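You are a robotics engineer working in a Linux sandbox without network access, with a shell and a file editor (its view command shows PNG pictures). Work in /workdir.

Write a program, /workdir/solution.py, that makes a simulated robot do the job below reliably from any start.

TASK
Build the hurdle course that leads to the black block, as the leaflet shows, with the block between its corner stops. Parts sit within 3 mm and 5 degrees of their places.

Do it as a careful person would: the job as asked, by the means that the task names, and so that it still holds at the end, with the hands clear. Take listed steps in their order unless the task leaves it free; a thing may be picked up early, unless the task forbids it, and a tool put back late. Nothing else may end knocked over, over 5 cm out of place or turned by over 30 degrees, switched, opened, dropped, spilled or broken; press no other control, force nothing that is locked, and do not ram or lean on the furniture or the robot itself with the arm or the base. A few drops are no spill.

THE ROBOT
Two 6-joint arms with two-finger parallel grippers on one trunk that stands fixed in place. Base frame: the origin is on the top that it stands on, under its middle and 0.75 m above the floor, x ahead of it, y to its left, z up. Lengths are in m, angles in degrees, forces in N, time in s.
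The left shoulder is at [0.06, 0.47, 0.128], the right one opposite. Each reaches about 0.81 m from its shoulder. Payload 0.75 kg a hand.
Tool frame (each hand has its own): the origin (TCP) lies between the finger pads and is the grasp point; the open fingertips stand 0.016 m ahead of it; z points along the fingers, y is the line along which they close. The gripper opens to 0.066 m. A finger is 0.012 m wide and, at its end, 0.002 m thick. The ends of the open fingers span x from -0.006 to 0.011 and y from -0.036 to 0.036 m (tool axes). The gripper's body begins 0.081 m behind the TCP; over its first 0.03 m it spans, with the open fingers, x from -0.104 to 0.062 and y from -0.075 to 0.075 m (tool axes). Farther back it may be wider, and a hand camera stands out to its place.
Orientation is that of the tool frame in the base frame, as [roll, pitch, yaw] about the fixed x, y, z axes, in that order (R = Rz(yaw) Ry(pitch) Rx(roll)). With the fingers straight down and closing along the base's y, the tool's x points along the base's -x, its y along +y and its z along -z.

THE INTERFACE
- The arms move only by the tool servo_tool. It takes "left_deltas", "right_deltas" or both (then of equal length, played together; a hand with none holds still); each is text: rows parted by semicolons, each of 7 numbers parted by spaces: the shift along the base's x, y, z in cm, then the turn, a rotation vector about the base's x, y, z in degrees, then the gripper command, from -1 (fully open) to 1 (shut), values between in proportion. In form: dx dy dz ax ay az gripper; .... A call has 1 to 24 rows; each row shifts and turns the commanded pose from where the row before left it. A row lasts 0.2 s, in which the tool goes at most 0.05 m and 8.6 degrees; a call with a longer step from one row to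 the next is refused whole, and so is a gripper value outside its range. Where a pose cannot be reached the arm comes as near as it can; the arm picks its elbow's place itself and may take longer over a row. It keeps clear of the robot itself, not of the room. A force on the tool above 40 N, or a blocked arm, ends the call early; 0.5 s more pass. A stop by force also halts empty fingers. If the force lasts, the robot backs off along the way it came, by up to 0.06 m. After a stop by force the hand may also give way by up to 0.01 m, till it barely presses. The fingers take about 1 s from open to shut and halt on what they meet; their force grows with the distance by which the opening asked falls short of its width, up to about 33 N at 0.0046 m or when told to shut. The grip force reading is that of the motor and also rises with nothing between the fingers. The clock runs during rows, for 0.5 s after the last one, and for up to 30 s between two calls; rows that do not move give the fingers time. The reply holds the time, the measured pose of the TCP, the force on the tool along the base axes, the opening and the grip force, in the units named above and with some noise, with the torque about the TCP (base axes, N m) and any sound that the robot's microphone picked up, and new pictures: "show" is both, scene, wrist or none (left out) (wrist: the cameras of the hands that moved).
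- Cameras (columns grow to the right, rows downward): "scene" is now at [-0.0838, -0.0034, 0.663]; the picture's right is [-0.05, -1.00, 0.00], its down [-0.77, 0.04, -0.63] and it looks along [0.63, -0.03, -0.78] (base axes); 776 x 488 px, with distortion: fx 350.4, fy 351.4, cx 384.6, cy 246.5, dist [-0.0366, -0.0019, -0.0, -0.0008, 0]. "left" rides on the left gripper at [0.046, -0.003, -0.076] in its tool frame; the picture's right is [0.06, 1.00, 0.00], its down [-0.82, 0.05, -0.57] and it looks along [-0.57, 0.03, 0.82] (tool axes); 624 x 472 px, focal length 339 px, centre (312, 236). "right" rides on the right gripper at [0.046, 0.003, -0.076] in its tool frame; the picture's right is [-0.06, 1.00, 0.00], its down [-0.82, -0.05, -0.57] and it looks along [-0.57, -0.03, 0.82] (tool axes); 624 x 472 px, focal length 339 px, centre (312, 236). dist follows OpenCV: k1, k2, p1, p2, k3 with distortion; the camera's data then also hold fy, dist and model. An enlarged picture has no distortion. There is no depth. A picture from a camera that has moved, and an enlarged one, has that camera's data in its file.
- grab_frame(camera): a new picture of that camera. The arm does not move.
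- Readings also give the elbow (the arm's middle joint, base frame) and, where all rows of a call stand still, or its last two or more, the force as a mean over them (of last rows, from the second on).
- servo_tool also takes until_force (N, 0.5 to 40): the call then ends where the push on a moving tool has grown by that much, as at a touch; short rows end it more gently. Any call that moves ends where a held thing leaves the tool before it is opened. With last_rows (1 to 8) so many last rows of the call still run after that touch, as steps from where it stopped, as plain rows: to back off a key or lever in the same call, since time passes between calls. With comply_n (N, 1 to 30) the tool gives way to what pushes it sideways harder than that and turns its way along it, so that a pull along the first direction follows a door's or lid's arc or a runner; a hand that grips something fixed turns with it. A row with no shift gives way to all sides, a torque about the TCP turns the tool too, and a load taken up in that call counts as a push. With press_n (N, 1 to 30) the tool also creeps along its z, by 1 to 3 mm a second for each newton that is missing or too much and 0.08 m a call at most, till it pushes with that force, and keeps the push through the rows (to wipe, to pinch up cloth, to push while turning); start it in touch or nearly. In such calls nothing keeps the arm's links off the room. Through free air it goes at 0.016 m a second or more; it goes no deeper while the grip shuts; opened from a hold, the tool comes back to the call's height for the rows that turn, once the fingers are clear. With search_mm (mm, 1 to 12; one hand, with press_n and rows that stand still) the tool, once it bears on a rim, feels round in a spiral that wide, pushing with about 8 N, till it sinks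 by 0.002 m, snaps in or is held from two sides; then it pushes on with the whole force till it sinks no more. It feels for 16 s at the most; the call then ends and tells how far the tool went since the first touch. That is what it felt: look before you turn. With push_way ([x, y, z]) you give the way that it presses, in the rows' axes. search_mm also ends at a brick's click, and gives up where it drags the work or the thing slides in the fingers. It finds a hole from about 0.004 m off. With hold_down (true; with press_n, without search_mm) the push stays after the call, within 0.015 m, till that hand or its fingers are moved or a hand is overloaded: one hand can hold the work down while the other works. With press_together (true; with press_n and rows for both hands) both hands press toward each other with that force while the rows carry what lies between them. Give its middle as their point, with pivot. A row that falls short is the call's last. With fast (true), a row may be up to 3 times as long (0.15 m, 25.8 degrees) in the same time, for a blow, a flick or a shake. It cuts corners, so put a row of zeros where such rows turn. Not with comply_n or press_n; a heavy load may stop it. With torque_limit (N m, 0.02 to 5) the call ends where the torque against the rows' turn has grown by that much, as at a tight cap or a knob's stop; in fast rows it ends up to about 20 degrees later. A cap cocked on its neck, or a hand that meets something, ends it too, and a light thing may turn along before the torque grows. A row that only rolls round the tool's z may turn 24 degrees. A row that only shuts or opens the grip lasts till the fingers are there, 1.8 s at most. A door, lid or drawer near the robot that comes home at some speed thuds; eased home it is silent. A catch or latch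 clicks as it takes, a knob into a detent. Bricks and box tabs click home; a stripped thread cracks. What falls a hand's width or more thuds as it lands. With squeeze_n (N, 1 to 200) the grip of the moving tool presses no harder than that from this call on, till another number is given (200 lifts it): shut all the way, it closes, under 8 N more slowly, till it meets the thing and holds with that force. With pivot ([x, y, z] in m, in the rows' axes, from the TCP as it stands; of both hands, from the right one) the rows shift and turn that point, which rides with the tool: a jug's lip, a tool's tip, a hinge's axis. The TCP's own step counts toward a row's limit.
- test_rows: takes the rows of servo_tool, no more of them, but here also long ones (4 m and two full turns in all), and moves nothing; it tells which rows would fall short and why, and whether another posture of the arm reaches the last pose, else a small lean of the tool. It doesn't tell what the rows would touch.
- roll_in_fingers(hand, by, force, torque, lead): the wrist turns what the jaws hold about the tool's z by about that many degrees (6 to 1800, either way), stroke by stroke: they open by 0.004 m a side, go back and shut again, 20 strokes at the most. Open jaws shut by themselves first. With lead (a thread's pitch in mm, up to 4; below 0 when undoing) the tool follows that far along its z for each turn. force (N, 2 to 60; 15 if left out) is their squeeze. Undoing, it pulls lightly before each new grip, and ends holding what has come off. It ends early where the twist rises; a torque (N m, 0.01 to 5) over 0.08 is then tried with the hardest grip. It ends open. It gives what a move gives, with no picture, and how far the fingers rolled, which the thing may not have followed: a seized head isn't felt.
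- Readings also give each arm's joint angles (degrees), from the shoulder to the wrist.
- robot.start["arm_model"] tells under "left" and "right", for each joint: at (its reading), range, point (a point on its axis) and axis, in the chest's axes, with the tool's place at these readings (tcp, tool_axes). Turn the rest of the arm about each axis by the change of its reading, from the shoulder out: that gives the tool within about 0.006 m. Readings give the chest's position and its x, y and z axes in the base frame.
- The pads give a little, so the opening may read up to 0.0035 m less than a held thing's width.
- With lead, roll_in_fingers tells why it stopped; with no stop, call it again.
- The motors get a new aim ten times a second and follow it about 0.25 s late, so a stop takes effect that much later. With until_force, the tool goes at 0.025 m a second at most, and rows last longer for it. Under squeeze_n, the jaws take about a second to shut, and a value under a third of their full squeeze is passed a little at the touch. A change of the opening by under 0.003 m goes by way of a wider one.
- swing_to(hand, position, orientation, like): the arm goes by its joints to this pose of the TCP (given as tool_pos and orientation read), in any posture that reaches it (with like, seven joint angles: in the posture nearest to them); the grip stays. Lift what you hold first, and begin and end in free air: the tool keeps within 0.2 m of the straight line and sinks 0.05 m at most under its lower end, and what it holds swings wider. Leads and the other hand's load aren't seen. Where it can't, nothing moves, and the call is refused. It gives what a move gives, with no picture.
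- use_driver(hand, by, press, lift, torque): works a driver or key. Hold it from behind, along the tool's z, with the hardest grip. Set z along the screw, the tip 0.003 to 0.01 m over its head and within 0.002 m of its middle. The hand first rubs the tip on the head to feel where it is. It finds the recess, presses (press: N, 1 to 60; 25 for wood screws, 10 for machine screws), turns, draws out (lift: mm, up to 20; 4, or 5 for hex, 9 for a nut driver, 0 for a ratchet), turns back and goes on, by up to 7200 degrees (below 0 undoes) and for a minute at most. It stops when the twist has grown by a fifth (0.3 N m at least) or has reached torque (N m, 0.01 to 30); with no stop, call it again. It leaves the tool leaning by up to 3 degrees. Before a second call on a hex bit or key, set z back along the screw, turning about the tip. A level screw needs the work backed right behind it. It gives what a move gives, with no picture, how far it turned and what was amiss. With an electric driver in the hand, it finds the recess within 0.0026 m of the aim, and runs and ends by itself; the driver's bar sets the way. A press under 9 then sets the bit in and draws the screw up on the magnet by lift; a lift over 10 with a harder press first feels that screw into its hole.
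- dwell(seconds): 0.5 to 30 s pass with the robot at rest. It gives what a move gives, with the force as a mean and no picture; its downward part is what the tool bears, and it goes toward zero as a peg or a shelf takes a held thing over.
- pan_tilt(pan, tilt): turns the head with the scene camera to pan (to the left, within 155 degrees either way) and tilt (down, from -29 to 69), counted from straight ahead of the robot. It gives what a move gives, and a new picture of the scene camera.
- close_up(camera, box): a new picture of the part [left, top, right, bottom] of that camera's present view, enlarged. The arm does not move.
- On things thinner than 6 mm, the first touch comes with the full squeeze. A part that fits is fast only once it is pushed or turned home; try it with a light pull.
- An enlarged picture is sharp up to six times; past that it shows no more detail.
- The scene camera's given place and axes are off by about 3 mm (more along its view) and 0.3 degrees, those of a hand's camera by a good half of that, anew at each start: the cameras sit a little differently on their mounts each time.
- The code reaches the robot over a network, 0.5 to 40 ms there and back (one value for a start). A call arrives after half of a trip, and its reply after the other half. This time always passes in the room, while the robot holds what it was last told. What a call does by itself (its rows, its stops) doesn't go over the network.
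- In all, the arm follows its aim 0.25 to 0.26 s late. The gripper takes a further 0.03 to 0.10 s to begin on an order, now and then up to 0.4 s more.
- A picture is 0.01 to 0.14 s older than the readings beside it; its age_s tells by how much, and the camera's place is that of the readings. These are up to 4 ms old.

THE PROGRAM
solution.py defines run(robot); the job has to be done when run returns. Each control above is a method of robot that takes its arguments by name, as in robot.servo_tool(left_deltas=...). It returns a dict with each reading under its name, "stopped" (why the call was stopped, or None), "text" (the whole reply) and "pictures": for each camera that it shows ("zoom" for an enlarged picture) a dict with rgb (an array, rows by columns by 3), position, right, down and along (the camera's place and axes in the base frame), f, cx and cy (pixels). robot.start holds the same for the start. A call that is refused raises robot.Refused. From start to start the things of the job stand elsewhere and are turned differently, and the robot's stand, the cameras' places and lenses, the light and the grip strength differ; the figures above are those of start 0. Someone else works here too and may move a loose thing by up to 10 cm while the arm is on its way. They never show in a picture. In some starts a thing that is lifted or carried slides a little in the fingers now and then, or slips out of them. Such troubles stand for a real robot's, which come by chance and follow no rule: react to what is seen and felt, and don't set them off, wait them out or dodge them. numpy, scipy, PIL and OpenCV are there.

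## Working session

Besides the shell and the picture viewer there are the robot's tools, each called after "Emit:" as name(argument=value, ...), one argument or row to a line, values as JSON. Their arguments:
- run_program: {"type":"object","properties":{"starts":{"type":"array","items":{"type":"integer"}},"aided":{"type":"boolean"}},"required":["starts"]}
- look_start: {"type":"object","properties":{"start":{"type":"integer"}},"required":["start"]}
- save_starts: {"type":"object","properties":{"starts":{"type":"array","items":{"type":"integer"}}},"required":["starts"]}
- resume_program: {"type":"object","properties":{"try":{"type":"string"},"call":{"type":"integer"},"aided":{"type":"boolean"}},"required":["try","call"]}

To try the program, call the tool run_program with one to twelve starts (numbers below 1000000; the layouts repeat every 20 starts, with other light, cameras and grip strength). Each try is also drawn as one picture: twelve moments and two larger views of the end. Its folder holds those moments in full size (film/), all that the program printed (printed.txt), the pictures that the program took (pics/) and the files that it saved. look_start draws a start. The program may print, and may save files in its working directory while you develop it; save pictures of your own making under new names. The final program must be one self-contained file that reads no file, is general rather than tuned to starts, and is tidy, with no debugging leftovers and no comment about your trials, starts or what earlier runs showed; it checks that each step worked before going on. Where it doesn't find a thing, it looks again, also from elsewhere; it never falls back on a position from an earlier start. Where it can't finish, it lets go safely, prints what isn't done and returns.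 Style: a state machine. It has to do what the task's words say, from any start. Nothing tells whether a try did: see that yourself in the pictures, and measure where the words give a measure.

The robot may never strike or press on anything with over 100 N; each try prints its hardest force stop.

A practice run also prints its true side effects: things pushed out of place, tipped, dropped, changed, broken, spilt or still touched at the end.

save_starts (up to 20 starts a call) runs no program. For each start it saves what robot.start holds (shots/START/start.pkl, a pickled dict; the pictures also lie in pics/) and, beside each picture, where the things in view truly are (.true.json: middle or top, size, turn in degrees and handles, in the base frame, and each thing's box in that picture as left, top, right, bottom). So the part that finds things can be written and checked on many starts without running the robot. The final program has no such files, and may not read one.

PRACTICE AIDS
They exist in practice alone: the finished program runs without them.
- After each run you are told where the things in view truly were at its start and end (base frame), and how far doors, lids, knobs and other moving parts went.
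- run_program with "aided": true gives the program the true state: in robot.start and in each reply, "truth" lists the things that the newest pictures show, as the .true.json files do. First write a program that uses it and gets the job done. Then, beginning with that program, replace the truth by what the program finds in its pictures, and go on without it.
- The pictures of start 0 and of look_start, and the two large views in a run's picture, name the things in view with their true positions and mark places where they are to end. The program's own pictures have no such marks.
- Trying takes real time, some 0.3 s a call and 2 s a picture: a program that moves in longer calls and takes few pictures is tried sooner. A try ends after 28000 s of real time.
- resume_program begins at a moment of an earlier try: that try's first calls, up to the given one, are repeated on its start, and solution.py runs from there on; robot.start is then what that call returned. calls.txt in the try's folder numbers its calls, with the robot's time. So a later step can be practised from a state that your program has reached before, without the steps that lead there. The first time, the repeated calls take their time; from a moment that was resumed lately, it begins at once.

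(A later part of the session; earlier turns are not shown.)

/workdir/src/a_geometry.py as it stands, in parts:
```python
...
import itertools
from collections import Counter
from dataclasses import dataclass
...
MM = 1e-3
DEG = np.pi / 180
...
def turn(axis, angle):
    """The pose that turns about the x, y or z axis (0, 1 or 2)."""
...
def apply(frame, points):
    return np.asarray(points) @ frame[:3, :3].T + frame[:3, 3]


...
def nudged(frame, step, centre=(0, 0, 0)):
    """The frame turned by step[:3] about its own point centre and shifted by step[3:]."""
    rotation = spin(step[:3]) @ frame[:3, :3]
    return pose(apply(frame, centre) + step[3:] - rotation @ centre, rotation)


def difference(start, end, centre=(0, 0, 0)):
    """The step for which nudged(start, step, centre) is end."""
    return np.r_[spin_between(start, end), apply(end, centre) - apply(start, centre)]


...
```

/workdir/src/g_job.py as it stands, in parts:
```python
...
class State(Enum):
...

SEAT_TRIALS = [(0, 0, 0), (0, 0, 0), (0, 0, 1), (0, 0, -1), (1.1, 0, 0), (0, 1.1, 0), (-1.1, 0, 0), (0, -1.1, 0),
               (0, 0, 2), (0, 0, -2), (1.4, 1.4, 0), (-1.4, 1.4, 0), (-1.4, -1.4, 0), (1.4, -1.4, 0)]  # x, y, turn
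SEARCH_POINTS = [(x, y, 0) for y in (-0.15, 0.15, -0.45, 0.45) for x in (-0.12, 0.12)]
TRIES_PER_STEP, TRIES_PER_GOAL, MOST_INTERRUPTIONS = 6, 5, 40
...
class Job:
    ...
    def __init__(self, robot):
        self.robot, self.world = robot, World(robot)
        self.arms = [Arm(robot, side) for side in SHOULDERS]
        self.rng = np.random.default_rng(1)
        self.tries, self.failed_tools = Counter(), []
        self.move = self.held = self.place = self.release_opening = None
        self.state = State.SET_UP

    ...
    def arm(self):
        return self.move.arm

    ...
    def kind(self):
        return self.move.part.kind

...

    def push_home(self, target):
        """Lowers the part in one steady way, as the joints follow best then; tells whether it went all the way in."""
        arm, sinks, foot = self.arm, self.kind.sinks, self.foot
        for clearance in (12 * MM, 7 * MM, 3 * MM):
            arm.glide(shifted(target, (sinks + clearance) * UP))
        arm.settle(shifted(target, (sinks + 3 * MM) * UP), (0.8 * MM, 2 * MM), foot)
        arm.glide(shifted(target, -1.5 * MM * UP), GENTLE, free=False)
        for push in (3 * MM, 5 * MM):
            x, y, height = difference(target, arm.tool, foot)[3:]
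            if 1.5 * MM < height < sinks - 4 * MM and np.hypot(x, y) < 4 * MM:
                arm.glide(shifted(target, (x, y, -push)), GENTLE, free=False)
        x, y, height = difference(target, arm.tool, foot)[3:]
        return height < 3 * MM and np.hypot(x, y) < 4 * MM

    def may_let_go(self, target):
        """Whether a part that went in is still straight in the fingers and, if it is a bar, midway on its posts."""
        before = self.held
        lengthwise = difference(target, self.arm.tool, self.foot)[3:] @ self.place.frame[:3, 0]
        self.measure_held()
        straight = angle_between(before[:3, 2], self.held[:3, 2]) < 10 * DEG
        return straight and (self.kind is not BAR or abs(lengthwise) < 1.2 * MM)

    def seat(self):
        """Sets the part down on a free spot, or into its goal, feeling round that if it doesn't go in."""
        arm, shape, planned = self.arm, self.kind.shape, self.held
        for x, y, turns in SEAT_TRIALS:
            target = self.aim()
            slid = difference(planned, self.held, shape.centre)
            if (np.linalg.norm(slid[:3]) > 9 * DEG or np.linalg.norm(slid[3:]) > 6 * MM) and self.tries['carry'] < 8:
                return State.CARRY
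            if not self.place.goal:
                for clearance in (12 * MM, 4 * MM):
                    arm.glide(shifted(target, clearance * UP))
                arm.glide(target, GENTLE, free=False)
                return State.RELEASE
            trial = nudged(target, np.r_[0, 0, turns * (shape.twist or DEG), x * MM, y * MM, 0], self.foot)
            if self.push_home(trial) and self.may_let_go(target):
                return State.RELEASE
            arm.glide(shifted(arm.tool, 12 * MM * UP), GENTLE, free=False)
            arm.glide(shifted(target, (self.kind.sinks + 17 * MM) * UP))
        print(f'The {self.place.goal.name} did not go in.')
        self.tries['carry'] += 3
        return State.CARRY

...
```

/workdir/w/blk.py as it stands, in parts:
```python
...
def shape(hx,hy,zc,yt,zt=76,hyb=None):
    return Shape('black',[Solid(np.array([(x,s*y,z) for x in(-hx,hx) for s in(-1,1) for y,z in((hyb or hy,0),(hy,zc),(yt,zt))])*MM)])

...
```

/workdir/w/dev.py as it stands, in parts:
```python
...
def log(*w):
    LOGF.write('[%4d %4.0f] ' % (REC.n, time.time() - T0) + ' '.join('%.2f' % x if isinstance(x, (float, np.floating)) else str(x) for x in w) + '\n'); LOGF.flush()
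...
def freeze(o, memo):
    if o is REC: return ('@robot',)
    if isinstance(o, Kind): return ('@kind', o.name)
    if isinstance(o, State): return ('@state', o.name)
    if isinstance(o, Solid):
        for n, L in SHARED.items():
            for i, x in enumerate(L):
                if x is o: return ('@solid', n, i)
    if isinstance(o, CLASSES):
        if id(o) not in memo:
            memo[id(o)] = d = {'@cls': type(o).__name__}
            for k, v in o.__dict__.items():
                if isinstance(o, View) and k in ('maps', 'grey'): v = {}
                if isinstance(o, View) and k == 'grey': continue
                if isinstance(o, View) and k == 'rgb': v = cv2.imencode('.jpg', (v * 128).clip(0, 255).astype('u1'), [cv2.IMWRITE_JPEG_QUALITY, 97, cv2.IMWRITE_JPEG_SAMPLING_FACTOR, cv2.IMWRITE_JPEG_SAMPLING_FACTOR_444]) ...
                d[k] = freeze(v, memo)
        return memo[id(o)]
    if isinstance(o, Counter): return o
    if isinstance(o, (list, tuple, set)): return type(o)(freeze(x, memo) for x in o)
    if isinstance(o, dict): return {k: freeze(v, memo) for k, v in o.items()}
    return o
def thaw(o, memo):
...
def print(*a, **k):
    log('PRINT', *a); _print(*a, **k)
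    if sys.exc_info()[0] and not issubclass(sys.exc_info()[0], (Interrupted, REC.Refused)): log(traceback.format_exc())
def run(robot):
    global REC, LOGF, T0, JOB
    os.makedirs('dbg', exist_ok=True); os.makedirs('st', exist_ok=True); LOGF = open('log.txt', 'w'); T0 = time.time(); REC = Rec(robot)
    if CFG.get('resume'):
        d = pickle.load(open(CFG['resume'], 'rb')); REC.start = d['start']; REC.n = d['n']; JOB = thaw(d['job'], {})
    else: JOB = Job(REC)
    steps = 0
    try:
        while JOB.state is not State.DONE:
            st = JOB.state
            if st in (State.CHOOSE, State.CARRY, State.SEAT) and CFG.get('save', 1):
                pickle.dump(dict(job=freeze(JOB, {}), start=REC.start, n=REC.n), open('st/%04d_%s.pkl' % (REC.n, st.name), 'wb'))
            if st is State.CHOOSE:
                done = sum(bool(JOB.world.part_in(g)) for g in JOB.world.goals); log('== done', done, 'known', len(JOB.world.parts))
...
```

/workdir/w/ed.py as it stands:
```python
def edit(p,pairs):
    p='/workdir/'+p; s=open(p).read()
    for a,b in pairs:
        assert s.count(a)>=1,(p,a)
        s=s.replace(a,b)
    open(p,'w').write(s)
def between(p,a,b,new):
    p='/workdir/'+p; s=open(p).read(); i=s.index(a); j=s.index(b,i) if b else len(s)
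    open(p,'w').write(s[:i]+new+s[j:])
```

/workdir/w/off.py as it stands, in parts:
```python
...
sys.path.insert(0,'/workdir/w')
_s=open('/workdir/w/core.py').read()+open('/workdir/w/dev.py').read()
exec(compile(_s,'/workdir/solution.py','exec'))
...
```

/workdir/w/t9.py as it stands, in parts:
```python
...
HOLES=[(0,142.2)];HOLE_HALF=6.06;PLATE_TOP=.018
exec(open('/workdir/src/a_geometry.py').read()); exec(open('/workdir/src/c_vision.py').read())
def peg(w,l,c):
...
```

Emit:
resume_program(
  try="016_start72",
  call=623,
  aided=true,
)

```text
start 72: the program ran to its end; ended at 1098 s after 80 calls; force stops 0; side effects: none; picture: runs/018_start72/film.png
truly, at the start (base frame, m): corner stop middle [0.414, -0.187, 0.023], turned -87.0 degrees; corner stop middle [0.418, -0.25, 0.023], turned -87.0 degrees; corner stop middle [0.421, -0.314, 0.023], turned -87.0 degrees; corner stop middle [0.424, -0.377, 0.023], turned -87.0 degrees; block middle [0.427, 0.134, 0.038], turned -171.0 degrees; hurdle post middle [0.364, 0.496, 0.067], turned -88.0 degrees; hurdle post middle [0.294, 0.493, 0.067], turned -88.0 degrees; striped bar middle [0.247, -0.435, 0.012], turned -7.0 degrees; hurdle post middle [0.368, 0.411, 0.053], turned -88.0 degrees; hurdle post middle [0.298, 0.408, 0.053], turned -88.0 degrees; striped bar middle [0.371, -0.405, 0.014], turned 176.0 degrees; hurdle post middle [0.182, 0.362, 0.038], turned 72.0 degrees; hurdle post middle [0.403, 0.391, 0.038], turned -11.0 degrees; striped bar middle [0.488, -0.103, 0.006], turned -167.0 degrees; start cone middle [0.396, -0.084, 0.023], turned -119.0 degrees; course leaflet middle [0.583, 0.422, 0.133], turned -90.0 degrees
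truly, at the end (base frame, m): corner stop middle [0.229, -0.033, 0.021], turned -90.0 degrees; corner stop middle [0.331, -0.033, 0.021], turned 178.0 degrees; corner stop middle [0.331, -0.083, 0.021], turned 89.0 degrees; corner stop middle [0.228, -0.082, 0.021], turned 2.0 degrees; block middle [0.278, -0.057, 0.056], turned -90.0 degrees; hurdle post middle [0.339, 0.026, 0.065], turned -90.0 degrees; hurdle post middle [0.221, 0.026, 0.065], turned -90.0 degrees; striped bar middle [0.28, 0.086, 0.096], turned -90.0 degrees; hurdle post middle [0.339, 0.086, 0.051], turned -90.0 degrees; hurdle post middle [0.221, 0.086, 0.051], turned -90.0 degrees; striped bar middle [0.279, 0.146, 0.068], turned 90.0 degrees; hurdle post middle [0.339, 0.146, 0.037], turned -90.0 degrees; hurdle post middle [0.221, 0.146, 0.037], turned -90.0 degrees; striped bar middle [0.28, 0.026, 0.124], turned -90.0 degrees; start cone middle [0.28, 0.192, 0.03], turned -90.0 degrees
truly, parts that move: cardboard flap turns from 0 (shut) to 150 (open) degrees: -0 at the start, -0 to -0 on the way, -0 at the end
```

```bash
cd /workdir && cut -c1-190 runs/018_start72/log.txt | head -48
```

```text
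[ 623    0] == done 14 known 15
[ 623   30] CHOOSE -> SEARCH 
[ 625   47]     move r str32 miss rot[-0.5  1.2  0.6] mm[-2.9  0.8 -8.9] F [ 4.1  4.3 -3.4] w 18.50
[ 627   49]   remeasure bar True [1.   0.99] [ 99 102] merits [2.73] rot[-0.1 -0.  -0.1] mm[ 0.1 -0.3  0.2] truth e=[0.8 1.1 0.5] tilt 0/47 yaw 103.3/-167.0
[ 627   49] SEARCH -> EXAMINE 
[ 627   49] EXAMINE -> CHOOSE 
[ 627   50] == done 14 known 15
[ 627   79] CHOOSE -> SHOVE 
[ 631  100]     move r str32 miss rot[ 0.3  0.1 -0.6] mm[ 2.5 -0.1  0.6] F [2.6 1.8 4.9] w 3.60
[ 632  100]     move r str10 miss rot[-0.1  0.3 -0.1] mm[-2.  -0.1 -1.2] F [-8.5 -7.8  1.7] w 3.60
[ 633  101]     move r str10 miss rot[ 0.2 -0.  -0. ] mm[0.5 1.  0.7] F [-1.2 -1.4  3.5] w 3.60
[ 634  102]     move r str10 miss rot[ 0.1 -0.2  0.1] mm[-0.3 -0.8  0.1] F [-9.1 -8.4  2. ] w 3.60
[ 635  103]     move r str4 miss rot[-0.  -0.1 -0.2] mm[ 2.5 -0.8 -1.5] F [11.2 10.1 -2.1] w 3.60
[ 636  104]     move r str10 miss rot[ 0.  0. -0.] mm[ 2.1 -0.1 -4.3] F [ 9.  10.2 -4.2] w 3.60
[ 638  109]     move r str32 miss rot[-0.3  0.3 -0. ] mm[-0.6 -0.9  0.4] F [ 2.6 -9.1  4.5] w 3.60
[ 638  109] SHOVE -> SURVEY 
[ 643  115] SURVEY -> EXAMINE 
[ 645  120]     move r str32 miss rot[-0.   0.1 -0.3] mm[-1.1 -1.2  0. ] F [ -9.2 -11.9  -3.7] w 3.60
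[ 648  124]   remeasure bar True [1. 1.] [108 103] merits [2.72 2.72 2.72] rot[0.1 0.  0. ] mm[-0.6 -0.4  0.5] truth e=[1.2 0.6 0.8] tilt 0/99 yaw 103.3/13.0
[ 648  124] EXAMINE -> EXAMINE 
[ 648  124] EXAMINE -> CHOOSE 
[ 648  124] == done 14 known 15
[ 648  124] CHOOSE -> INSPECT bar right cost 2.5 w12 open 19 lean 10 at [ 468. -129.   18.]
[ 651  130]     move r str32 miss rot[-0.   0.2 -0.4] mm[-1.4 -1.3  0.1] F [1.9 2.  5. ] w 66.00
[ 652  131]   remeasure bar True [1.   0.99] [ 70 102] merits [2.36] rot[0.1 0.  0.1] mm[-0.5  0.6 -0.2] truth e=[0.7 1.3 0.6] tilt 0/99 yaw 103.4/13.0
[ 652  131] INSPECT -> GRASP bar right cost 2.5 w12 open 19 lean 10 at [ 467. -128.   18.]
[ 653  132]     move r str10 miss rot[0.1 0.1 0.1] mm[-0.4 -0.6 -0.4] F [ 1.4 -0.1  4.6] w 18.70
[ 654  132]     move r str10 miss rot[-0.2  0.1  0.1] mm[ 0.9 -0.3 -0.2] F [-0.9 -0.6  3.8] w 18.70
[ 655  133]     move r str10 miss rot[-0.2  0.   0. ] mm[1.  0.1 0.2] F [-1.4 -2.1  3.3] w 18.70
[ 657  136]     move r str4 miss rot[-0.4  0.9  0.1] mm[ 0.  -1.5 -5.9] F [-0.6 -0.5 -7.2] w 10.80
[ 657  136] GRASP -> CARRY 
[ 659  137]   held [0.95 0.97] [59 66] rot[ 0.   0.1 -0.1] mm[-0.4  0.6  0. ] w 10.80 truth e=[1.3 1.4 0.7] tilt 1/97 yaw 103.6/14.0
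[ 661  144]     move r str32 miss rot[ 0.3  0.2 -0. ] mm[-0.2 -0.2  0.7] F [-1.1 -5.8 -5.8] w 10.80
[ 661  144] CARRY -> SEAT bar on the blue posts lean 10
[ 663  146]   held [0.92 0.  ] [57  0] rot[ 0.  -0.3 -0. ] mm[-0.1  0.   0.2] w 10.80 truth e=[0.9 0.1 0.2] tilt 1/96 yaw 0.4/-85.0
[ 664  147]   sight 53 0.90 rot[-0.   0.   0.1] mm[-0.2  0.2 -0.2]
[ 665  148]     move r str10 miss rot[ 0.2  0.  -0. ] mm[ 0.1  1.  -2.3] F [ 6.7 18.7  4.6] w 10.80
[ 666  149]     move r str10 miss rot[0.1 0.  0.1] mm[ 0.2  1.  -1.9] F [ 6.7 19.1  4.2] w 10.80
[ 667  150]     move r str10 miss rot[-0.2 -0.2  0.1] mm[ 0.1 -0.6 -3.9] F [ 5.1 12.7  0.6] w 10.80
[ 668  151]     move r str10 miss rot[-0.  0. -0.] mm[ 0.  -0.3 -0.5] F [-1.3 -4.1 -6.1] w 10.80
[ 669  153]     move r str4 miss rot[0.1 0.1 0.2] mm[-0.8  1.   0.8] F [-0.6 -2.9  4.2] w 10.80
[ 669  153]   push True [ 0.1 1.1 14.7] [ 0.2 1.1 10.1] [ 0.2 -0.6 4.1] [ 0. -0.4 7.5] *[-0.8 1.1 -0.8]
[ 671  155]   held [0.9 0. ] [56  0] rot[ 0.   0.1 -0. ] mm[ 0.   0.  -0.1] w 10.80 truth e=[0.5 0.1 0.4] tilt 0/96 yaw 0.5/-90.0
[ 671  155] SEAT -> RELEASE 
[ 673  157]     move r str10 miss rot[-0.2  0.3  0.1] mm[-1.3 -0.6 -5.7] F [ -4.4 -13.6  -6.4] w 27.80
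[ 675  159]   sight 54 0.84 rot[-0.   0.1  0. ] mm[-0.2  0.2 -0.3]
[ 675  160]   learn right 54 0.84 before rot[-0.   0.1  0. ] mm[-0.2  0.2 -0.3] after rot[-0.  0.  0.] mm[-0.2  0.2 -0.2]
[ 676  160]   check bar on the blue posts 1.00 [70] rot[ 0.  -0.1  0.2] mm[ 0.7  0.  -0.1]
```

```bash
cd /workdir && awk -v a=195 -v b=300 '{n=substr($0,2,4)+0} n>=a && n<=b' runs/016_start71/log.txt | grep -v -E "sight|SURVEY ->|EXAMINE ->" | cut -c1-200 | head -70
```

```text
[ 200  430] GRASP -> CARRY 
[ 202  432]   held [0.83 1.  ] [90 47] rot[0.6 2.1 0.3] mm[ 0.3  0.3 -0.7] w 26.90 truth e=[ 0.1 -0.1  1. ] tilt 2/0 yaw -90.0/-90.0
[ 203  438] CARRY -> SEAT corner stop 3 lean 3
[ 205  440]   held [0.92 0.96] [84 48] rot[ 0.2 -3.6  0.4] mm[-1.   0.2  2.4] w 26.90 truth e=[0.  0.4 0.1] tilt 4/5 yaw 179.6/-180.0
[ 210  448]   push True [ 1.  0.8 24.4] [ 0.4 -1.1 15.6] [ 0.6 0.4 13.3] *[0. 0.5 0.1]
[ 212  450]   held [0.88 0.88] [74 45] rot[-0.3  0.1 -0.5] mm[-0.1  0.   0.2] w 26.90 truth e=[ 0.2 -0.  -0.8] tilt 0/1 yaw -179.8/-180.0
[ 212  450] SEAT -> RELEASE 
[ 216  455]   learn right 33 0.82 before rot[-0.   0.  -0.1] mm[-0.   0.1 -0.3] after rot[ 0.   0.  -0.1] mm[-0.   0.1 -0.2]
[ 217  456]   check corner stop 3 1.00 [99] rot[-0.8 -0.2 -0.1] mm[ 0.2 -0.2  0.1]
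[ 217  456] RELEASE -> SURVEY 
[ 223  468] == done 3 known 15
[ 223  468] CHOOSE -> INSPECT corner stop right cost 1.5 w38 open 54 lean 29 at [ 488. -477.   21.]
[ 225  474]   remeasure corner stop True [1.   0.98] [100 103] merits [2.94] rot[ 0. -0.  0.] mm[ 0.3 -0.5 -0. ] truth e=[-0.5 -1.2  1.2] tilt 39/40 yaw 27.6/28.0
[ 225  474] INSPECT -> GRASP corner stop right cost 1.5 w38 open 54 lean 29 at [ 488. -478.   21.]
[ 230  481] GRASP -> CARRY 
[ 232  483]   held [0.93 0.  ] [95  0] rot[-0.3 -0.2  0.5] mm[0.2 0.7 0.2] w 38.20 truth e=[-0.9 -0.6  1.1] tilt 39/39 yaw 27.0/27.0
[ 233  488] CARRY -> SEAT corner stop 2 lean 10
[ 235  490]   held [0.87 0.92] [89 58] rot[0.  0.4 0.2] mm[ 0.   0.  -0.1] w 38.20 truth e=[-0.1  0.7 -0.3] tilt 0/1 yaw 89.9/90.0
[ 241  497]   push False [-2.4 -1.7 20.5] [ 0.4 1. 17.2] [ 0.4 0.7 15.5] [-0.2 -0.5 13.5] *[-1.5 2.  7.8]
[ 245  502]   held [0.87 0.95] [90 58] rot[-0.3  5.3  0.6] mm[ 0.2  0.  -0.3] w 38.20 truth e=[-0.4 -0.  -0.1] tilt 5/5 yaw 89.0/89.0
[ 251  510]   push False [ 0.7 0.5 26.5] [ 0.1 0. 17.8] [ 0.2 0.1 11.9] [-0.4 -0.4 12.1] *[-1.4 1.4 8.6]
[ 255  515]   held [0.88 0.93] [90 66] rot[0.1 1.8 0.4] mm[ 0.1 -0.  -0.1] w 38.20 truth e=[-0.5  1.  -0.1] tilt 2/2 yaw 89.2/89.0
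[ 260  523]   push False [ 0.3 1.3 25.6] [-0.5 -0.6 19.1] [-0.1 -0.3 14.4] *[-1.6 1.3 8.4]
[ 264  529]   held [0.87 0.92] [89 66] rot[0.  2.9 0.5] mm[ 0.1  0.  -0.3] w 38.20 truth e=[-0.8 -0.  -0.5] tilt 3/3 yaw 89.2/89.0
[ 265  530] SEAT -> CARRY 
[ 267  532]   held [0.87 0.94] [89 68] rot[-0.1  0.1 -0. ] mm[-0.  -0.   0.1] w 38.20 truth e=[-0.7  0.  -0.4] tilt 3/3 yaw 89.3/89.0
[ 268  574] CARRY -> SEAT spot [ 127. -120.   13.] lean 20
[ 270  575]   held [0.89 1.  ] [91 19] rot[ 0.4 -0.1  0.2] mm[-0.1 -0.   0.1] w 38.20 truth e=[-0.5  0.8 -0.5] tilt 39/39 yaw 22.5/23.0
[ 273  580] SEAT -> RELEASE 
[ 277  583]   remeasure corner stop True [0.98] [102] merits [2.9] rot[ 0.7 -0.4  0.1] mm[ 1.4 -0.4 -1.2] truth e=[-0.2  0.8 -0.7] tilt 39/40 yaw 22.8/23.0
[ 277  583] RELEASE -> SURVEY 
[ 283  592] == done 3 known 15
[ 283  593] CHOOSE -> INSPECT corner stop right cost 1.5 w38 open 54 lean 29 at [134. -99.  19.]
[ 286  599]   remeasure corner stop True [0.99] [97] merits [2.92] rot[-0.3 -0.1  0.1] mm[ 0.  -0.5  0.1] truth e=[-0.2  0.3 -0.7] tilt 39/40 yaw 22.7/23.0
[ 286  599] INSPECT -> GRASP corner stop right cost 1.5 w38 open 54 lean 29 at [134. -99.  19.]
[ 292  607] GRASP -> CARRY 
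[ 294  609]   held [0.87 1.  ] [89 51] rot[ 0.4 -0.8  0.3] mm[0.2 0.7 0. ] w 38.20 truth e=[-0.5  0.6 -1.1] tilt 38/39 yaw 23.0/23.0
[ 295  614] CARRY -> SEAT corner stop 2 lean 10
[ 297  616]   held [0.86 0.87] [88 52] rot[-0.3  0.9 -0.2] mm[-0.1  0.   0.3] w 38.20 truth e=[ 0.  -0.3 -0.2] tilt 1/0 yaw 90.4/90.0
```

```bash
cd /workdir && cat > w/t24.py <<'EOF'
import re,glob,sys,numpy as np,collections
rows=[];first=collections.Counter()
for p in sorted(sum((glob.glob(f'runs/{a}*/log.txt') for a in sys.argv[1:]),[])):
    seq=[]
    for l in open(p):
        if 'CARRY -> SEAT' in l: name=l.split('SEAT')[1].strip()
        if ' push ' in l:
            ok='True' in l; v=[np.array(x.split(),float) for x in re.findall(r'\*\[([^\]]*)\]',l)]; f=[np.array(x.split(),float) for x in re.findall(r'[^*]\[([^\]]*)\]',l)]
            seq.append((ok,v[0],f[-1]))
        if 'SEAT ->' in l and seq:
            first[len(seq)]+=1
            if len(seq)>1 or not seq[0][0]: print(p[5:16],name[:28].ljust(28),' '.join(('+' if ok else '-')+'(%.1f %.1f %.0f)'%tuple(v) for ok,v,f in seq))
            seq=[]
print(first)
EOF
python w/t24.py 015 016 | cut -c1-220
```

```text
015_start62 bar on the green posts lean  +(1.3 1.9 -0) +(0.6 1.5 -0)
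015_start63 corner stop 1 lean 1         -(2.2 4.5 10) +(1.4 -0.2 -0)
015_start63 corner stop 3 lean 1         -(1.4 0.4 9) +(0.8 0.7 -0)
015_start63 far green post lean 2        -(0.7 -1.0 8) +(-0.2 0.3 -1)
015_start65 corner stop 4 lean 2         -(0.6 0.2 9) -(-0.2 0.6 9) -(0.6 0.5 9) +(0.0 -0.9 0)
016_start67 far green post lean 10       -(2.8 -3.1 10) +(-1.0 0.4 -0)
016_start67 start cone lean 24           -(0.9 -3.4 8) +(-0.3 -0.5 1)
016_start68 corner stop 4 lean 1         -(0.2 3.3 8) +(-0.2 2.7 7)
016_start68 far green post lean 0        -(1.6 -2.9 9) +(0.7 -0.5 3)
016_start71 corner stop 4 lean 2         -(-0.1 0.9 8) +(-0.6 0.4 0)
016_start71 corner stop 2 lean 10        -(-1.5 2.0 8) -(-1.4 1.4 9) -(-1.6 1.3 8)
016_start71 corner stop 2 lean 10        -(0.1 3.1 8)
016_start71 corner stop 2 lean 19        -(0.2 2.5 8) -(1.0 2.7 9)
016_start71 corner stop 2 lean 10        -(-0.4 3.3 8)
016_start71 corner stop 2 lean 21        -(-1.7 2.1 8) +(-0.9 0.2 0)
Counter({1: 109, 2: 11, 4: 1, 3: 1})
```

```bash
cd /workdir && python - <<'EOF'
import sys; sys.path.insert(0,'w')
from ed import *
edit('src/g_job.py',[
("""SEAT_TRIALS = [(0, 0, 0), (0, 0, 0), (0, 0, 1), (0, 0, -1), (1.1, 0, 0), (0, 1.1, 0), (-1.1, 0, 0), (0, -1.1, 0),
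               (0, 0, 2), (0, 0, -2), (1.4, 1.4, 0), (-1.4, 1.4, 0), (-1.4, -1.4, 0), (1.4, -1.4, 0)]  # x, y, turn
""","""# Shifts against and across the way of the first misses (mm), and turns (steps of the shape's twist).
SEAT_TRIALS = [(0, 0, 0), (0, 0, 0), (1, 0, 0), (0.5, 0, 1), (0.5, 0, -1), (0, 1.1, 0), (0, -1.1, 0), (0, 0, 0),
               (-1.1, 0, 0), (2, 0, 0), (0, 0, 2), (0, 0, -2), (1.4, 1.4, 0), (1.4, -1.4, 0), (0, 0, 0),
               (-1.4, 1.4, 0), (-1.4, -1.4, 0)]
"""),
("""        self.tries, self.failed_tools = Counter(), []
""","""        self.tries, self.failed_tools, self.misses = Counter(), [], defaultdict(list)
"""),
("""        for x, y, turns in SEAT_TRIALS:
""","""        for _ in SEAT_TRIALS:
"""),
("""            trial = nudged(target, np.r_[0, 0, turns * (shape.twist or DEG), x * MM, y * MM, 0], self.foot)
            if self.push_home(trial) and self.may_let_go(target):
                return State.RELEASE
""","""            if self.push_home(self.next_trial(target)) and self.may_let_go(target):
                return State.RELEASE
            self.misses[self.place.goal.name].append(difference(target, arm.tool, self.foot)[3:5])
"""),
("""    def push_home(self, target):""",
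'''    def next_trial(self, target):
        """The tool pose to try, which strays the more from the target the more often the goal was missed."""
        misses = self.misses[self.place.goal.name]
        against, across, turns = SEAT_TRIALS[len(misses) % len(SEAT_TRIALS)]
        x, y = -sum(misses[:2], np.zeros(2))
        shift = apply(turn(2, np.arctan2(y, x)), (against * MM, across * MM, 0))
        return nudged(target, np.r_[0, 0, turns * (self.kind.shape.twist or DEG), shift], self.foot)

    def push_home(self, target):'''),
])
edit('src/a_geometry.py',[("from collections import Counter","from collections import Counter, defaultdict")])
edit('w/dev.py',[("    if isinstance(o, Counter): return o\n    if isinstance(o, (list, tuple, set)): return type(o)(freeze","    if isinstance(o, (Counter, defaultdict)): return o\n    if isinstance(o, (list, tuple, set)): return type(o)(freeze"),
("    if isinstance(o, Counter): return o\n    if isinstance(o, (list, tuple, set)): return type(o)(thaw","    if isinstance(o, (Counter, defaultdict)): return o\n    if isinstance(o, (list, tuple, set)): return type(o)(thaw"),
("JOB = thaw(d['job'], {})\n","JOB = thaw(d['job'], {}); JOB.__dict__.setdefault('misses', defaultdict(list))\n")])
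EOF
grep -h "INSPECT -> GRASP corner" runs/01[56]*/log.txt | awk '{print $11,$12}' | sort | uniq -c | sort -rn | head; grep -h "INSPECT -> GRASP corner" runs/01[56]*/log.txt | grep -o " w[0-9]* " | sort | uniq -c; python w/build.py dev; echo '{"moves":0}' > w/cfg.json; awk -v a=488 -v b=500 '{n=substr($0,2,4)+0} n>=a && n<=b' runs/016_start68/log.txt | cut -c1-200; grep -B3 -A8 "(-0.2\|\-0.2 2.7" runs/016_start68/log.txt | cut -c1-200 | head -30
```

```text
     16 0.3 w28
      9 0.4 w28
      4 1.5 w38
      1 8.0 w38
      1 7.6 w38
      1 5.9 w28
      1 4.4 w28
      1 2.6 w38
      1 2.5 w28
      1 2.4 w38
     28  w28 
      9  w38 
2316 lines
[ 490  957]   push True [ 2.9 -1.3 23.6] [ 0.4 -0.9 20.2] [-0.1 -0.3 14.5] *[ 0.6 -0.5 -0.4]
[ 492  958]   held [0.87 0.  ] [81  0] rot[-0.1 -0.2 -0. ] mm[ 0.  0. -0.] w 17.40 truth e=[-0.   0.3 -1. ] tilt 0/1 yaw 0.0/90.0
[ 492  958] SEAT -> RELEASE 
[ 496  966]   sight 94 0.85 rot[ 0.1 -0.3 -0.1] mm[-0.6  0.2 -0.3]
[ 496  966]   learn left 94 0.85 before rot[ 0.1 -0.3 -0.1] mm[-0.6  0.2 -0.3] after rot[ 0.1 -0.3 -0.1] mm[-0.6  0.1 -0.3]
[ 497  967]   check near green post 1.00 [102] rot[-0.6 -0.3 -0.1] mm[ 0.3 -0.2 -0.8]
[ 497  967] RELEASE -> SURVEY 
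[ 186  421]   push False [-1.2 -0.1 21.7] [-0.4 0.5 18. ] [ 0.7 0.5 14.4] [ 0.9 -0.8 12.9] [ 0.3 -0.9 13.9] [ 0.6 0.6 15.1] *[0.2 3.3 8.4]
[ 190  426]   held [1. 0.] [88  0] rot[0.1 5.2 1. ] mm[ 0.8 -0.2 -2. ] w 27.00 truth e=[ 0.   0.1 -0.5] tilt 5/5 yaw -91.2/-90.0
[ 191  427]   sight 63 0.90 rot[0.1 0.1 0. ] mm[ 0.1 -0.  -0.1]
[ 196  435]   push True [ 0.6 0.7 22.2] [ 0.4 0.1 19. ] [ 0.2 0.6 14.3] *[-0.2 2.7 6.9] *[-0.5 1.6 -1. ]
[ 198  437]   held [0.96 0.  ] [86  0] rot[-1.5  6.4  0.3] mm[ 0.7  0.4 -2.6] w 27.30 truth e=[-0.8  0.3 -0.4] tilt 7/7 yaw -89.8/-90.0
[ 198  437] SEAT -> RELEASE 
[ 202  442]   sight 134 0.79 rot[-0.  0.  0.] mm[ 0.1  0.1 -0.2]
[ 202  442]   learn right 134 0.79 before rot[-0.  0.  0.] mm[ 0.1  0.1 -0.2] after rot[-0.  0.  0.] mm[ 0.1  0.1 -0.2]
[ 203  442]   check corner stop 4 1.00 [103] rot[1.  2.4 0.2] mm[-0.7  0.2  0.2]
[ 203  442] RELEASE -> SURVEY 
[ 209  452] SURVEY -> EXAMINE 
[ 209  452] EXAMINE -> CHOOSE grep: warning: stray \ before -
```

Emit:
run_program(
  starts=[88,91,73,75],
  aided=true,
)

```text
start 88: the program ran to its end; ended at 1454 s after 1108 calls; force stops 0; side effects: none; picture: runs/019_start88/film.png
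truly, at the start (base frame, m): corner stop middle [0.413, -0.175, 0.007], turned -79.0 degrees; corner stop middle [0.368, -0.356, 0.023], turned -90.0 degrees; corner stop middle [0.368, -0.42, 0.023], turned -90.0 degrees; corner stop middle [0.368, -0.483, 0.023], turned -90.0 degrees; block middle [0.394, -0.007, 0.038], turned -18.0 degrees; hurdle post middle [0.34, 0.376, 0.067], turned -91.0 degrees; hurdle post middle [0.27, 0.377, 0.067], turned -91.0 degrees; striped bar middle [0.218, -0.255, 0.014], turned -83.0 degrees; hurdle post middle [0.339, 0.291, 0.053], turned -91.0 degrees; hurdle post middle [0.269, 0.292, 0.053], turned -91.0 degrees; striped bar middle [0.202, -0.538, 0.012], turned 15.0 degrees; hurdle post middle [0.167, 0.32, 0.038], turned 158.0 degrees; hurdle post middle [0.202, 0.425, 0.038], turned 121.0 degrees; striped bar middle [0.442, -0.409, 0.006], turned 169.0 degrees; course plate middle [0.23, -0.05, 0.009], turned -90.0 degrees; cardboard obstacle middle [0.519, -0.121, 0.1], turned -89.0 degrees
truly, at the end (base frame, m): corner stop middle [0.282, -0.134, 0.021], turned -177.0 degrees; corner stop middle [0.179, -0.134, 0.021], turned -90.0 degrees; corner stop middle [0.179, -0.182, 0.021], turned 1.0 degrees; block middle [0.232, -0.159, 0.056], turned -90.0 degrees; hurdle post middle [0.289, -0.074, 0.065], turned -90.0 degrees; hurdle post middle [0.171, -0.074, 0.065], turned -90.0 degrees; striped bar middle [0.231, 0.046, 0.068], turned -90.0 degrees; hurdle post middle [0.289, -0.014, 0.051], turned -90.0 degrees; hurdle post middle [0.171, -0.014, 0.051], turned -90.0 degrees; striped bar middle [0.23, -0.074, 0.124], turned 90.0 degrees; hurdle post middle [0.171, 0.046, 0.037], turned 90.0 degrees;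 hurdle post middle [0.289, 0.046, 0.037], turned -90.0 degrees; striped bar middle [0.23, -0.014, 0.096], turned 90.0 degrees; start cone middle [0.23, 0.092, 0.03], turned 89.0 degrees
truly, parts that move: cardboard flap turns from 0 (shut) to 150 (open) degrees: -0 at the start, -0 to -0 on the way, -0 at the end
Carry was interrupted: stopped in row 11 (right hand): the held thing left the tool; the commanded pose is now the measured one

start 91: the program ran to its end; ended at 944 s after 667 calls; force stops 0; side effects: none; picture: runs/019_start91/film.png
truly, at the start (base frame, m): corner stop middle [0.468, -0.193, 0.023], turned -90.0 degrees; corner stop middle [0.468, -0.256, 0.023], turned -90.0 degrees; corner stop middle [0.468, -0.32, 0.023], turned -90.0 degrees; corner stop middle [0.488, -0.484, 0.007], turned 28.0 degrees; block middle [0.493, 0.078, 0.038], turned -94.0 degrees; hurdle post middle [0.44, 0.48, 0.067], turned -86.0 degrees; hurdle post middle [0.37, 0.474, 0.067], turned -85.0 degrees; striped bar middle [0.331, -0.335, 0.014], turned -88.0 degrees; hurdle post middle [0.447, 0.395, 0.053], turned -86.0 degrees; hurdle post middle [0.377, 0.389, 0.053], turned -85.0 degrees; striped bar middle [0.315, -0.44, 0.012], turned -176.0 degrees; hurdle post middle [0.292, 0.445, 0.038], turned -60.0 degrees; hurdle post middle [0.506, 0.215, 0.03], turned 180.0 degrees; striped bar middle [0.53, -0.306, 0.006], turned -174.0 degrees; start cone middle [0.244, -0.287, 0.031], turned 85.0 degrees; course plate middle [0.33, 0.05, 0.009], turned -90.0 degrees
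truly, at the end (base frame, m): corner stop middle [0.279, -0.033, 0.021], turned -90.0 degrees; corner stop middle [0.381, -0.033, 0.021], turned 179.0 degrees; corner stop middle [0.279, -0.082, 0.021], turned 1.0 degrees; corner stop middle [0.381, -0.083, 0.021], turned 90.0 degrees; block middle [0.331, -0.058, 0.056], turned -90.0 degrees; hurdle post middle [0.271, 0.026, 0.065], turned -90.0 degrees; hurdle post middle [0.389, 0.026, 0.065], turned -90.0 degrees; striped bar middle [0.332, 0.146, 0.068], turned -90.0 degrees; hurdle post middle [0.389, 0.086, 0.051], turned -90.0 degrees; hurdle post middle [0.271, 0.086, 0.051], turned -90.0 degrees; striped bar middle [0.33, 0.086, 0.096], turned -90.0 degrees; hurdle post middle [0.389, 0.146, 0.037], turned -90.0 degrees; hurdle post middle [0.271, 0.146, 0.037], turned 90.0 degrees; striped bar middle [0.329, 0.026, 0.124], turned 90.0 degrees; start cone middle [0.33, 0.192, 0.03], turned 1.0 degrees
truly, parts that move: right table drawer slides from 0 (shut) to 330 (open) mm: 0 at the start, 0 to 0 on the way, 0 at the end; cardboard flap turns from 0 (shut) to 150 (open) degrees: -0 at the start, -0 to -0 on the way, -0 at the end

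start 73: the program ran to its end; ended at 1054 s after 791 calls; force stops 1, the hardest at 40 N; side effects: none; picture: runs/019_start73/film.png
truly, at the start (base frame, m): corner stop middle [0.468, -0.243, 0.023], turned -90.0 degrees; corner stop middle [0.468, -0.306, 0.023], turned -90.0 degrees; corner stop middle [0.468, -0.37, 0.023], turned -90.0 degrees; corner stop middle [0.464, -0.506, 0.007], turned 107.0 degrees; block middle [0.498, -0.092, 0.038], turned -146.0 degrees; hurdle post middle [0.455, 0.421, 0.067], turned -94.0 degrees; hurdle post middle [0.385, 0.426, 0.067], turned -94.0 degrees; striped bar middle [0.24, -0.232, 0.014], turned 134.0 degrees; hurdle post middle [0.449, 0.336, 0.053], turned -94.0 degrees; hurdle post middle [0.379, 0.341, 0.053], turned -94.0 degrees; striped bar middle [0.362, -0.491, 0.006], turned -100.0 degrees; hurdle post middle [0.345, 0.298, 0.038], turned -140.0 degrees; hurdle post middle [0.253, 0.319, 0.038], turned 44.0 degrees; striped bar middle [0.36, -0.311, 0.014], turned 177.0 degrees; start cone middle [0.522, -0.506, 0.023], turned -167.0 degrees; course parts board middle [0.364, 0.342, 0.01], turned -94.0 degrees
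truly, at the end (base frame, m): corner stop middle [0.279, -0.084, 0.021], turned -90.0 degrees; corner stop middle [0.381, -0.084, 0.021], turned -179.0 degrees; corner stop middle [0.279, -0.132, 0.021], turned 1.0 degrees; block middle [0.332, -0.108, 0.056], turned 90.0 degrees; hurdle post middle [0.271, -0.024, 0.065], turned -90.0 degrees; hurdle post middle [0.389, -0.024, 0.065], turned -90.0 degrees; striped bar middle [0.329, 0.096, 0.068], turned 90.0 degrees; hurdle post middle [0.389, 0.036, 0.051], turned -90.0 degrees; hurdle post middle [0.271, 0.036, 0.051], turned -90.0 degrees; striped bar middle [0.331, 0.036, 0.096], turned -90.0 degrees; hurdle post middle [0.271, 0.096, 0.037], turned 90.0 degrees; hurdle post middle [0.389, 0.096, 0.037], turned -90.0 degrees; striped bar middle [0.33, -0.024, 0.124], turned 90.0 degrees; start cone middle [0.33, 0.142, 0.03], turned 180.0 degrees
truly, parts that move: cardboard flap turns from 0 (shut) to 150 (open) degrees: -0 at the start, -0 to -0 on the way, -0 at the end
Carry was interrupted: stopped in row 5 (left hand): the force on the tool passed its limit at 40 N (the readings are from after the stop); the commanded pose is now the measured one

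start 75: the program ran to its end; ended at 1135 s after 703 calls; force stops 0; side effects: none; picture: runs/019_start75/film.png
truly, at the start (base frame, m): corner stop middle [0.468, -0.193, 0.023], turned -90.0 degrees; corner stop middle [0.468, -0.256, 0.023], turned -90.0 degrees; corner stop middle [0.468, -0.32, 0.023], turned -90.0 degrees; block middle [0.497, -0.033, 0.038], turned -7.0 degrees; hurdle post middle [0.458, 0.493, 0.067], turned -89.0 degrees; hurdle post middle [0.388, 0.491, 0.067], turned -88.0 degrees; striped bar middle [0.335, -0.185, 0.02], turned -90.0 degrees; hurdle post middle [0.461, 0.408, 0.053], turned -88.0 degrees; hurdle post middle [0.391, 0.406, 0.053], turned -88.0 degrees; striped bar middle [0.352, -0.135, 0.01], turned 99.0 degrees; hurdle post middle [0.495, 0.174, 0.03], turned -94.0 degrees; hurdle post middle [0.333, 0.499, 0.038], turned -45.0 degrees; striped bar middle [0.326, -0.466, 0.01], turned 151.0 degrees; start cone middle [0.366, -0.349, 0.031], turned -135.0 degrees; course plate middle [0.33, 0.05, 0.009], turned -90.0 degrees; course parts board middle [0.376, 0.405, 0.01], turned -88.0 degrees
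truly, at the end (base frame, m): corner stop middle [0.381, -0.033, 0.021], turned 178.0 degrees; corner stop middle [0.279, -0.033, 0.021], turned -89.0 degrees; corner stop middle [0.279, -0.082, 0.021], turned 0.0 degrees; corner stop middle [0.381, -0.082, 0.021], turned 90.0 degrees; block middle [0.33, -0.056, 0.056], turned -90.0 degrees; hurdle post middle [0.271, 0.026, 0.065], turned -90.0 degrees; hurdle post middle [0.389, 0.026, 0.065], turned -90.0 degrees; striped bar middle [0.329, 0.146, 0.068], turned -90.0 degrees; hurdle post middle [0.389, 0.086, 0.051], turned -90.0 degrees; hurdle post middle [0.271, 0.086, 0.051], turned -90.0 degrees; striped bar middle [0.35, -0.132, 0.006], turned 95.0 degrees; hurdle post middle [0.389, 0.146, 0.037], turned -90.0 degrees; hurdle post middle [0.271, 0.146, 0.037], turned -90.0 degrees; striped bar middle [0.331, 0.086, 0.096], turned -90.0 degrees; start cone middle [0.33, 0.192, 0.03], turned -180.0 degrees
truly, parts that move: cardboard flap turns from 0 (shut) to 150 (open) degrees: -0 at the start, -0 to -0 on the way, -0 at the end
Not done: bar on the blue posts
```

```bash
cd /workdir && cat > w/s.sh <<'EOF'
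#!/bin/bash
python /workdir/w/sum.py $1 | sed -E 's/ chk ([01]\.[0-9]+) \[[0-9]+\] rot\[[^]]*\] mm\[[^]]*\]/ \1/g' | cut -c1-260 | grep -v -E "^[0-9]+ [a-z ]+ [lr] c[0-9.]+ w[0-9]+ l[0-9]+: -> [a-z0-9 ]+ P (1.00|0.9[0-9])$"
EOF
cat > w/l.sh <<'EOF'
#!/bin/bash
awk -v a=$2 -v b=$3 '{n=substr($0,2,4)+0} n>=a && n<=b' /workdir/runs/$1*/log.txt | grep -v -E "  sight|SURVEY -> EX|EXAMINE ->|== done|  learn" | cut -c1-${4:-190}
EOF
chmod +x w/s.sh w/l.sh; w/s.sh 019
```

```text
## 019_start73
288 block l c8.1 w51 l40: !!301 STOPPED stopped in row 5 (left hand): the force on the tool passed its limit at 40 N (the readings are from af !!301 PRINT Carry was interrupted: stopped in row 5 (left hand): the force on the tool passed its limit at 40 N (the 
424 yellow post l c0.1 w18 l0: -> near yellow post lean 0 P 0.79
624 bar r c1.3 w12 l4: re re re re rechoose
635 bar r c1.3 w12 l4: -> bar on the green posts lean 22 P 0.89
667 bar r c0.3 w12 l0: -> bar on the yellow posts lean 11 P P P 0.97
   verify orange 0.00 [0] rot[0. 0. 0.] mm[0. 0. 0.]
   verify purple 1.00 [66] rot[-0.5 0.9 -5.6] mm[ 0.1 0.4 -0. ]
   verify red 0.96 [100] rot[-0. -0.1 -0.2] mm[-2.3 -0.1 0.3] 1.00 !!789 VERIFY -> FINISH [ 791 1121] 
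## 019_start75
248 corner stop r c1.6 w38 l31: -> corner stop 2 lean 8 -> corner stop 2 lean 7 P 0.97
289 block r c7.0 w51 l50: -> block lean 49 -> block lean 53 P 0.91
535 start cone r c8.4 w26 l25: -> spot [155. -75.  11.] lean 25
565 start cone l c3.4 w26 l25: -> start cone lean 24 P (held@589 [0.58, 1.0]) 1.00
635 bar r c1.3 w12 l7: -> bar on the yellow posts lean 23 P P 0.89
685 bar r c6.4 w12 l3: rechoose !!689 CHOOSE -> SEARCH !!693 SEARCH -> EXAMINE !!693 SHOVE -> SEARCH !!695 SEARCH -> EXAMINE !!695 SHOVE -> SEARCH !!697 SEARCH -> EXAMINE !!697 SHOVE -> SEARCH !!699 SEARCH -> EXAMINE !!699 SHOVE -> SEARCH !!701 SEARCH -> EXAMI
## 019_start88
 (remeasure@120 [0.38, 1.0])
167 corner stop r c0.3 w28 l0: -> corner stop 4 lean 0 x x x x x x x x -> corner stop 4 lean 8 x x x x -> spot [ 265. -152.   31.] lean 57
351 corner stop r c2.2 w38 l33: (held@361 [0.5, 0.97]) -> corner stop 3 lean 10 P 1.00
382 corner stop r c7.6 w38 l21: -> spot [ 330. -273.   21.] lean 19
408 corner stop r c1.6 w38 l30: !!419 STOPPED stopped in row 11 (right hand): the held thing left the tool; the commanded pose is now the measured o !!419 PRINT Carry was interrupted: stopped in row 11 (right hand): the held thing left the tool; the commanded 
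434 corner stop r c11.5 w12 l0: -> spot [203.  52.  24.] lean 1
459 corner stop l c6.3 w12 l50: -> corner stop 2 lean 40 x x P 0.85
608 blue post l c0.7 w18 l20: -> far blue post lean 21 x x -> far blue post lean 30 x x -> far blue post lean 40 P 0.99
818 green post l c4.8 w18 l20: -> far green post lean 23 x x x x -> far green post lean 32 x (held@889 [0.56, 1.0]) x (held@899 [0.54, 0.99]) x (held@908 [0.59, 1.0]) (held@911 [0.55, 1.0]) -> far green post lean 44 x x P 1.00
   verify orange 0.00 [0] rot[0. 0. 0.] mm[0. 0. 0.]
   verify orange 1.00 [61] rot[-0.3 -0.7 3.2] mm[ 0.2 -0.2 0.2]
   verify black 0.68 [103] rot[ 0.4 0.6 -0.4] mm[ 0.6 -0.1 -0. ]
   verify blue 0.74 [53] rot[-0.4 0.1 -8.2] mm[-0.6 -1.1 -0.1] 1.00 !!1106 VERIFY -> FINISH [1108 1535] 
## 019_start91
470 start cone r c8.3 w26 l25: -> spot [ 185. -115.   11.] lean 24
597 bar r c1.5 w12 l10: re -> bar on the blue posts lean 10 x P 0.99
   verify red 0.95 [100] rot[ 0. -0.1 -0. ] mm[-2.3 -0.3 0.2] 0.98 !!665 VERIFY -> FINISH [ 667 1007] 
```

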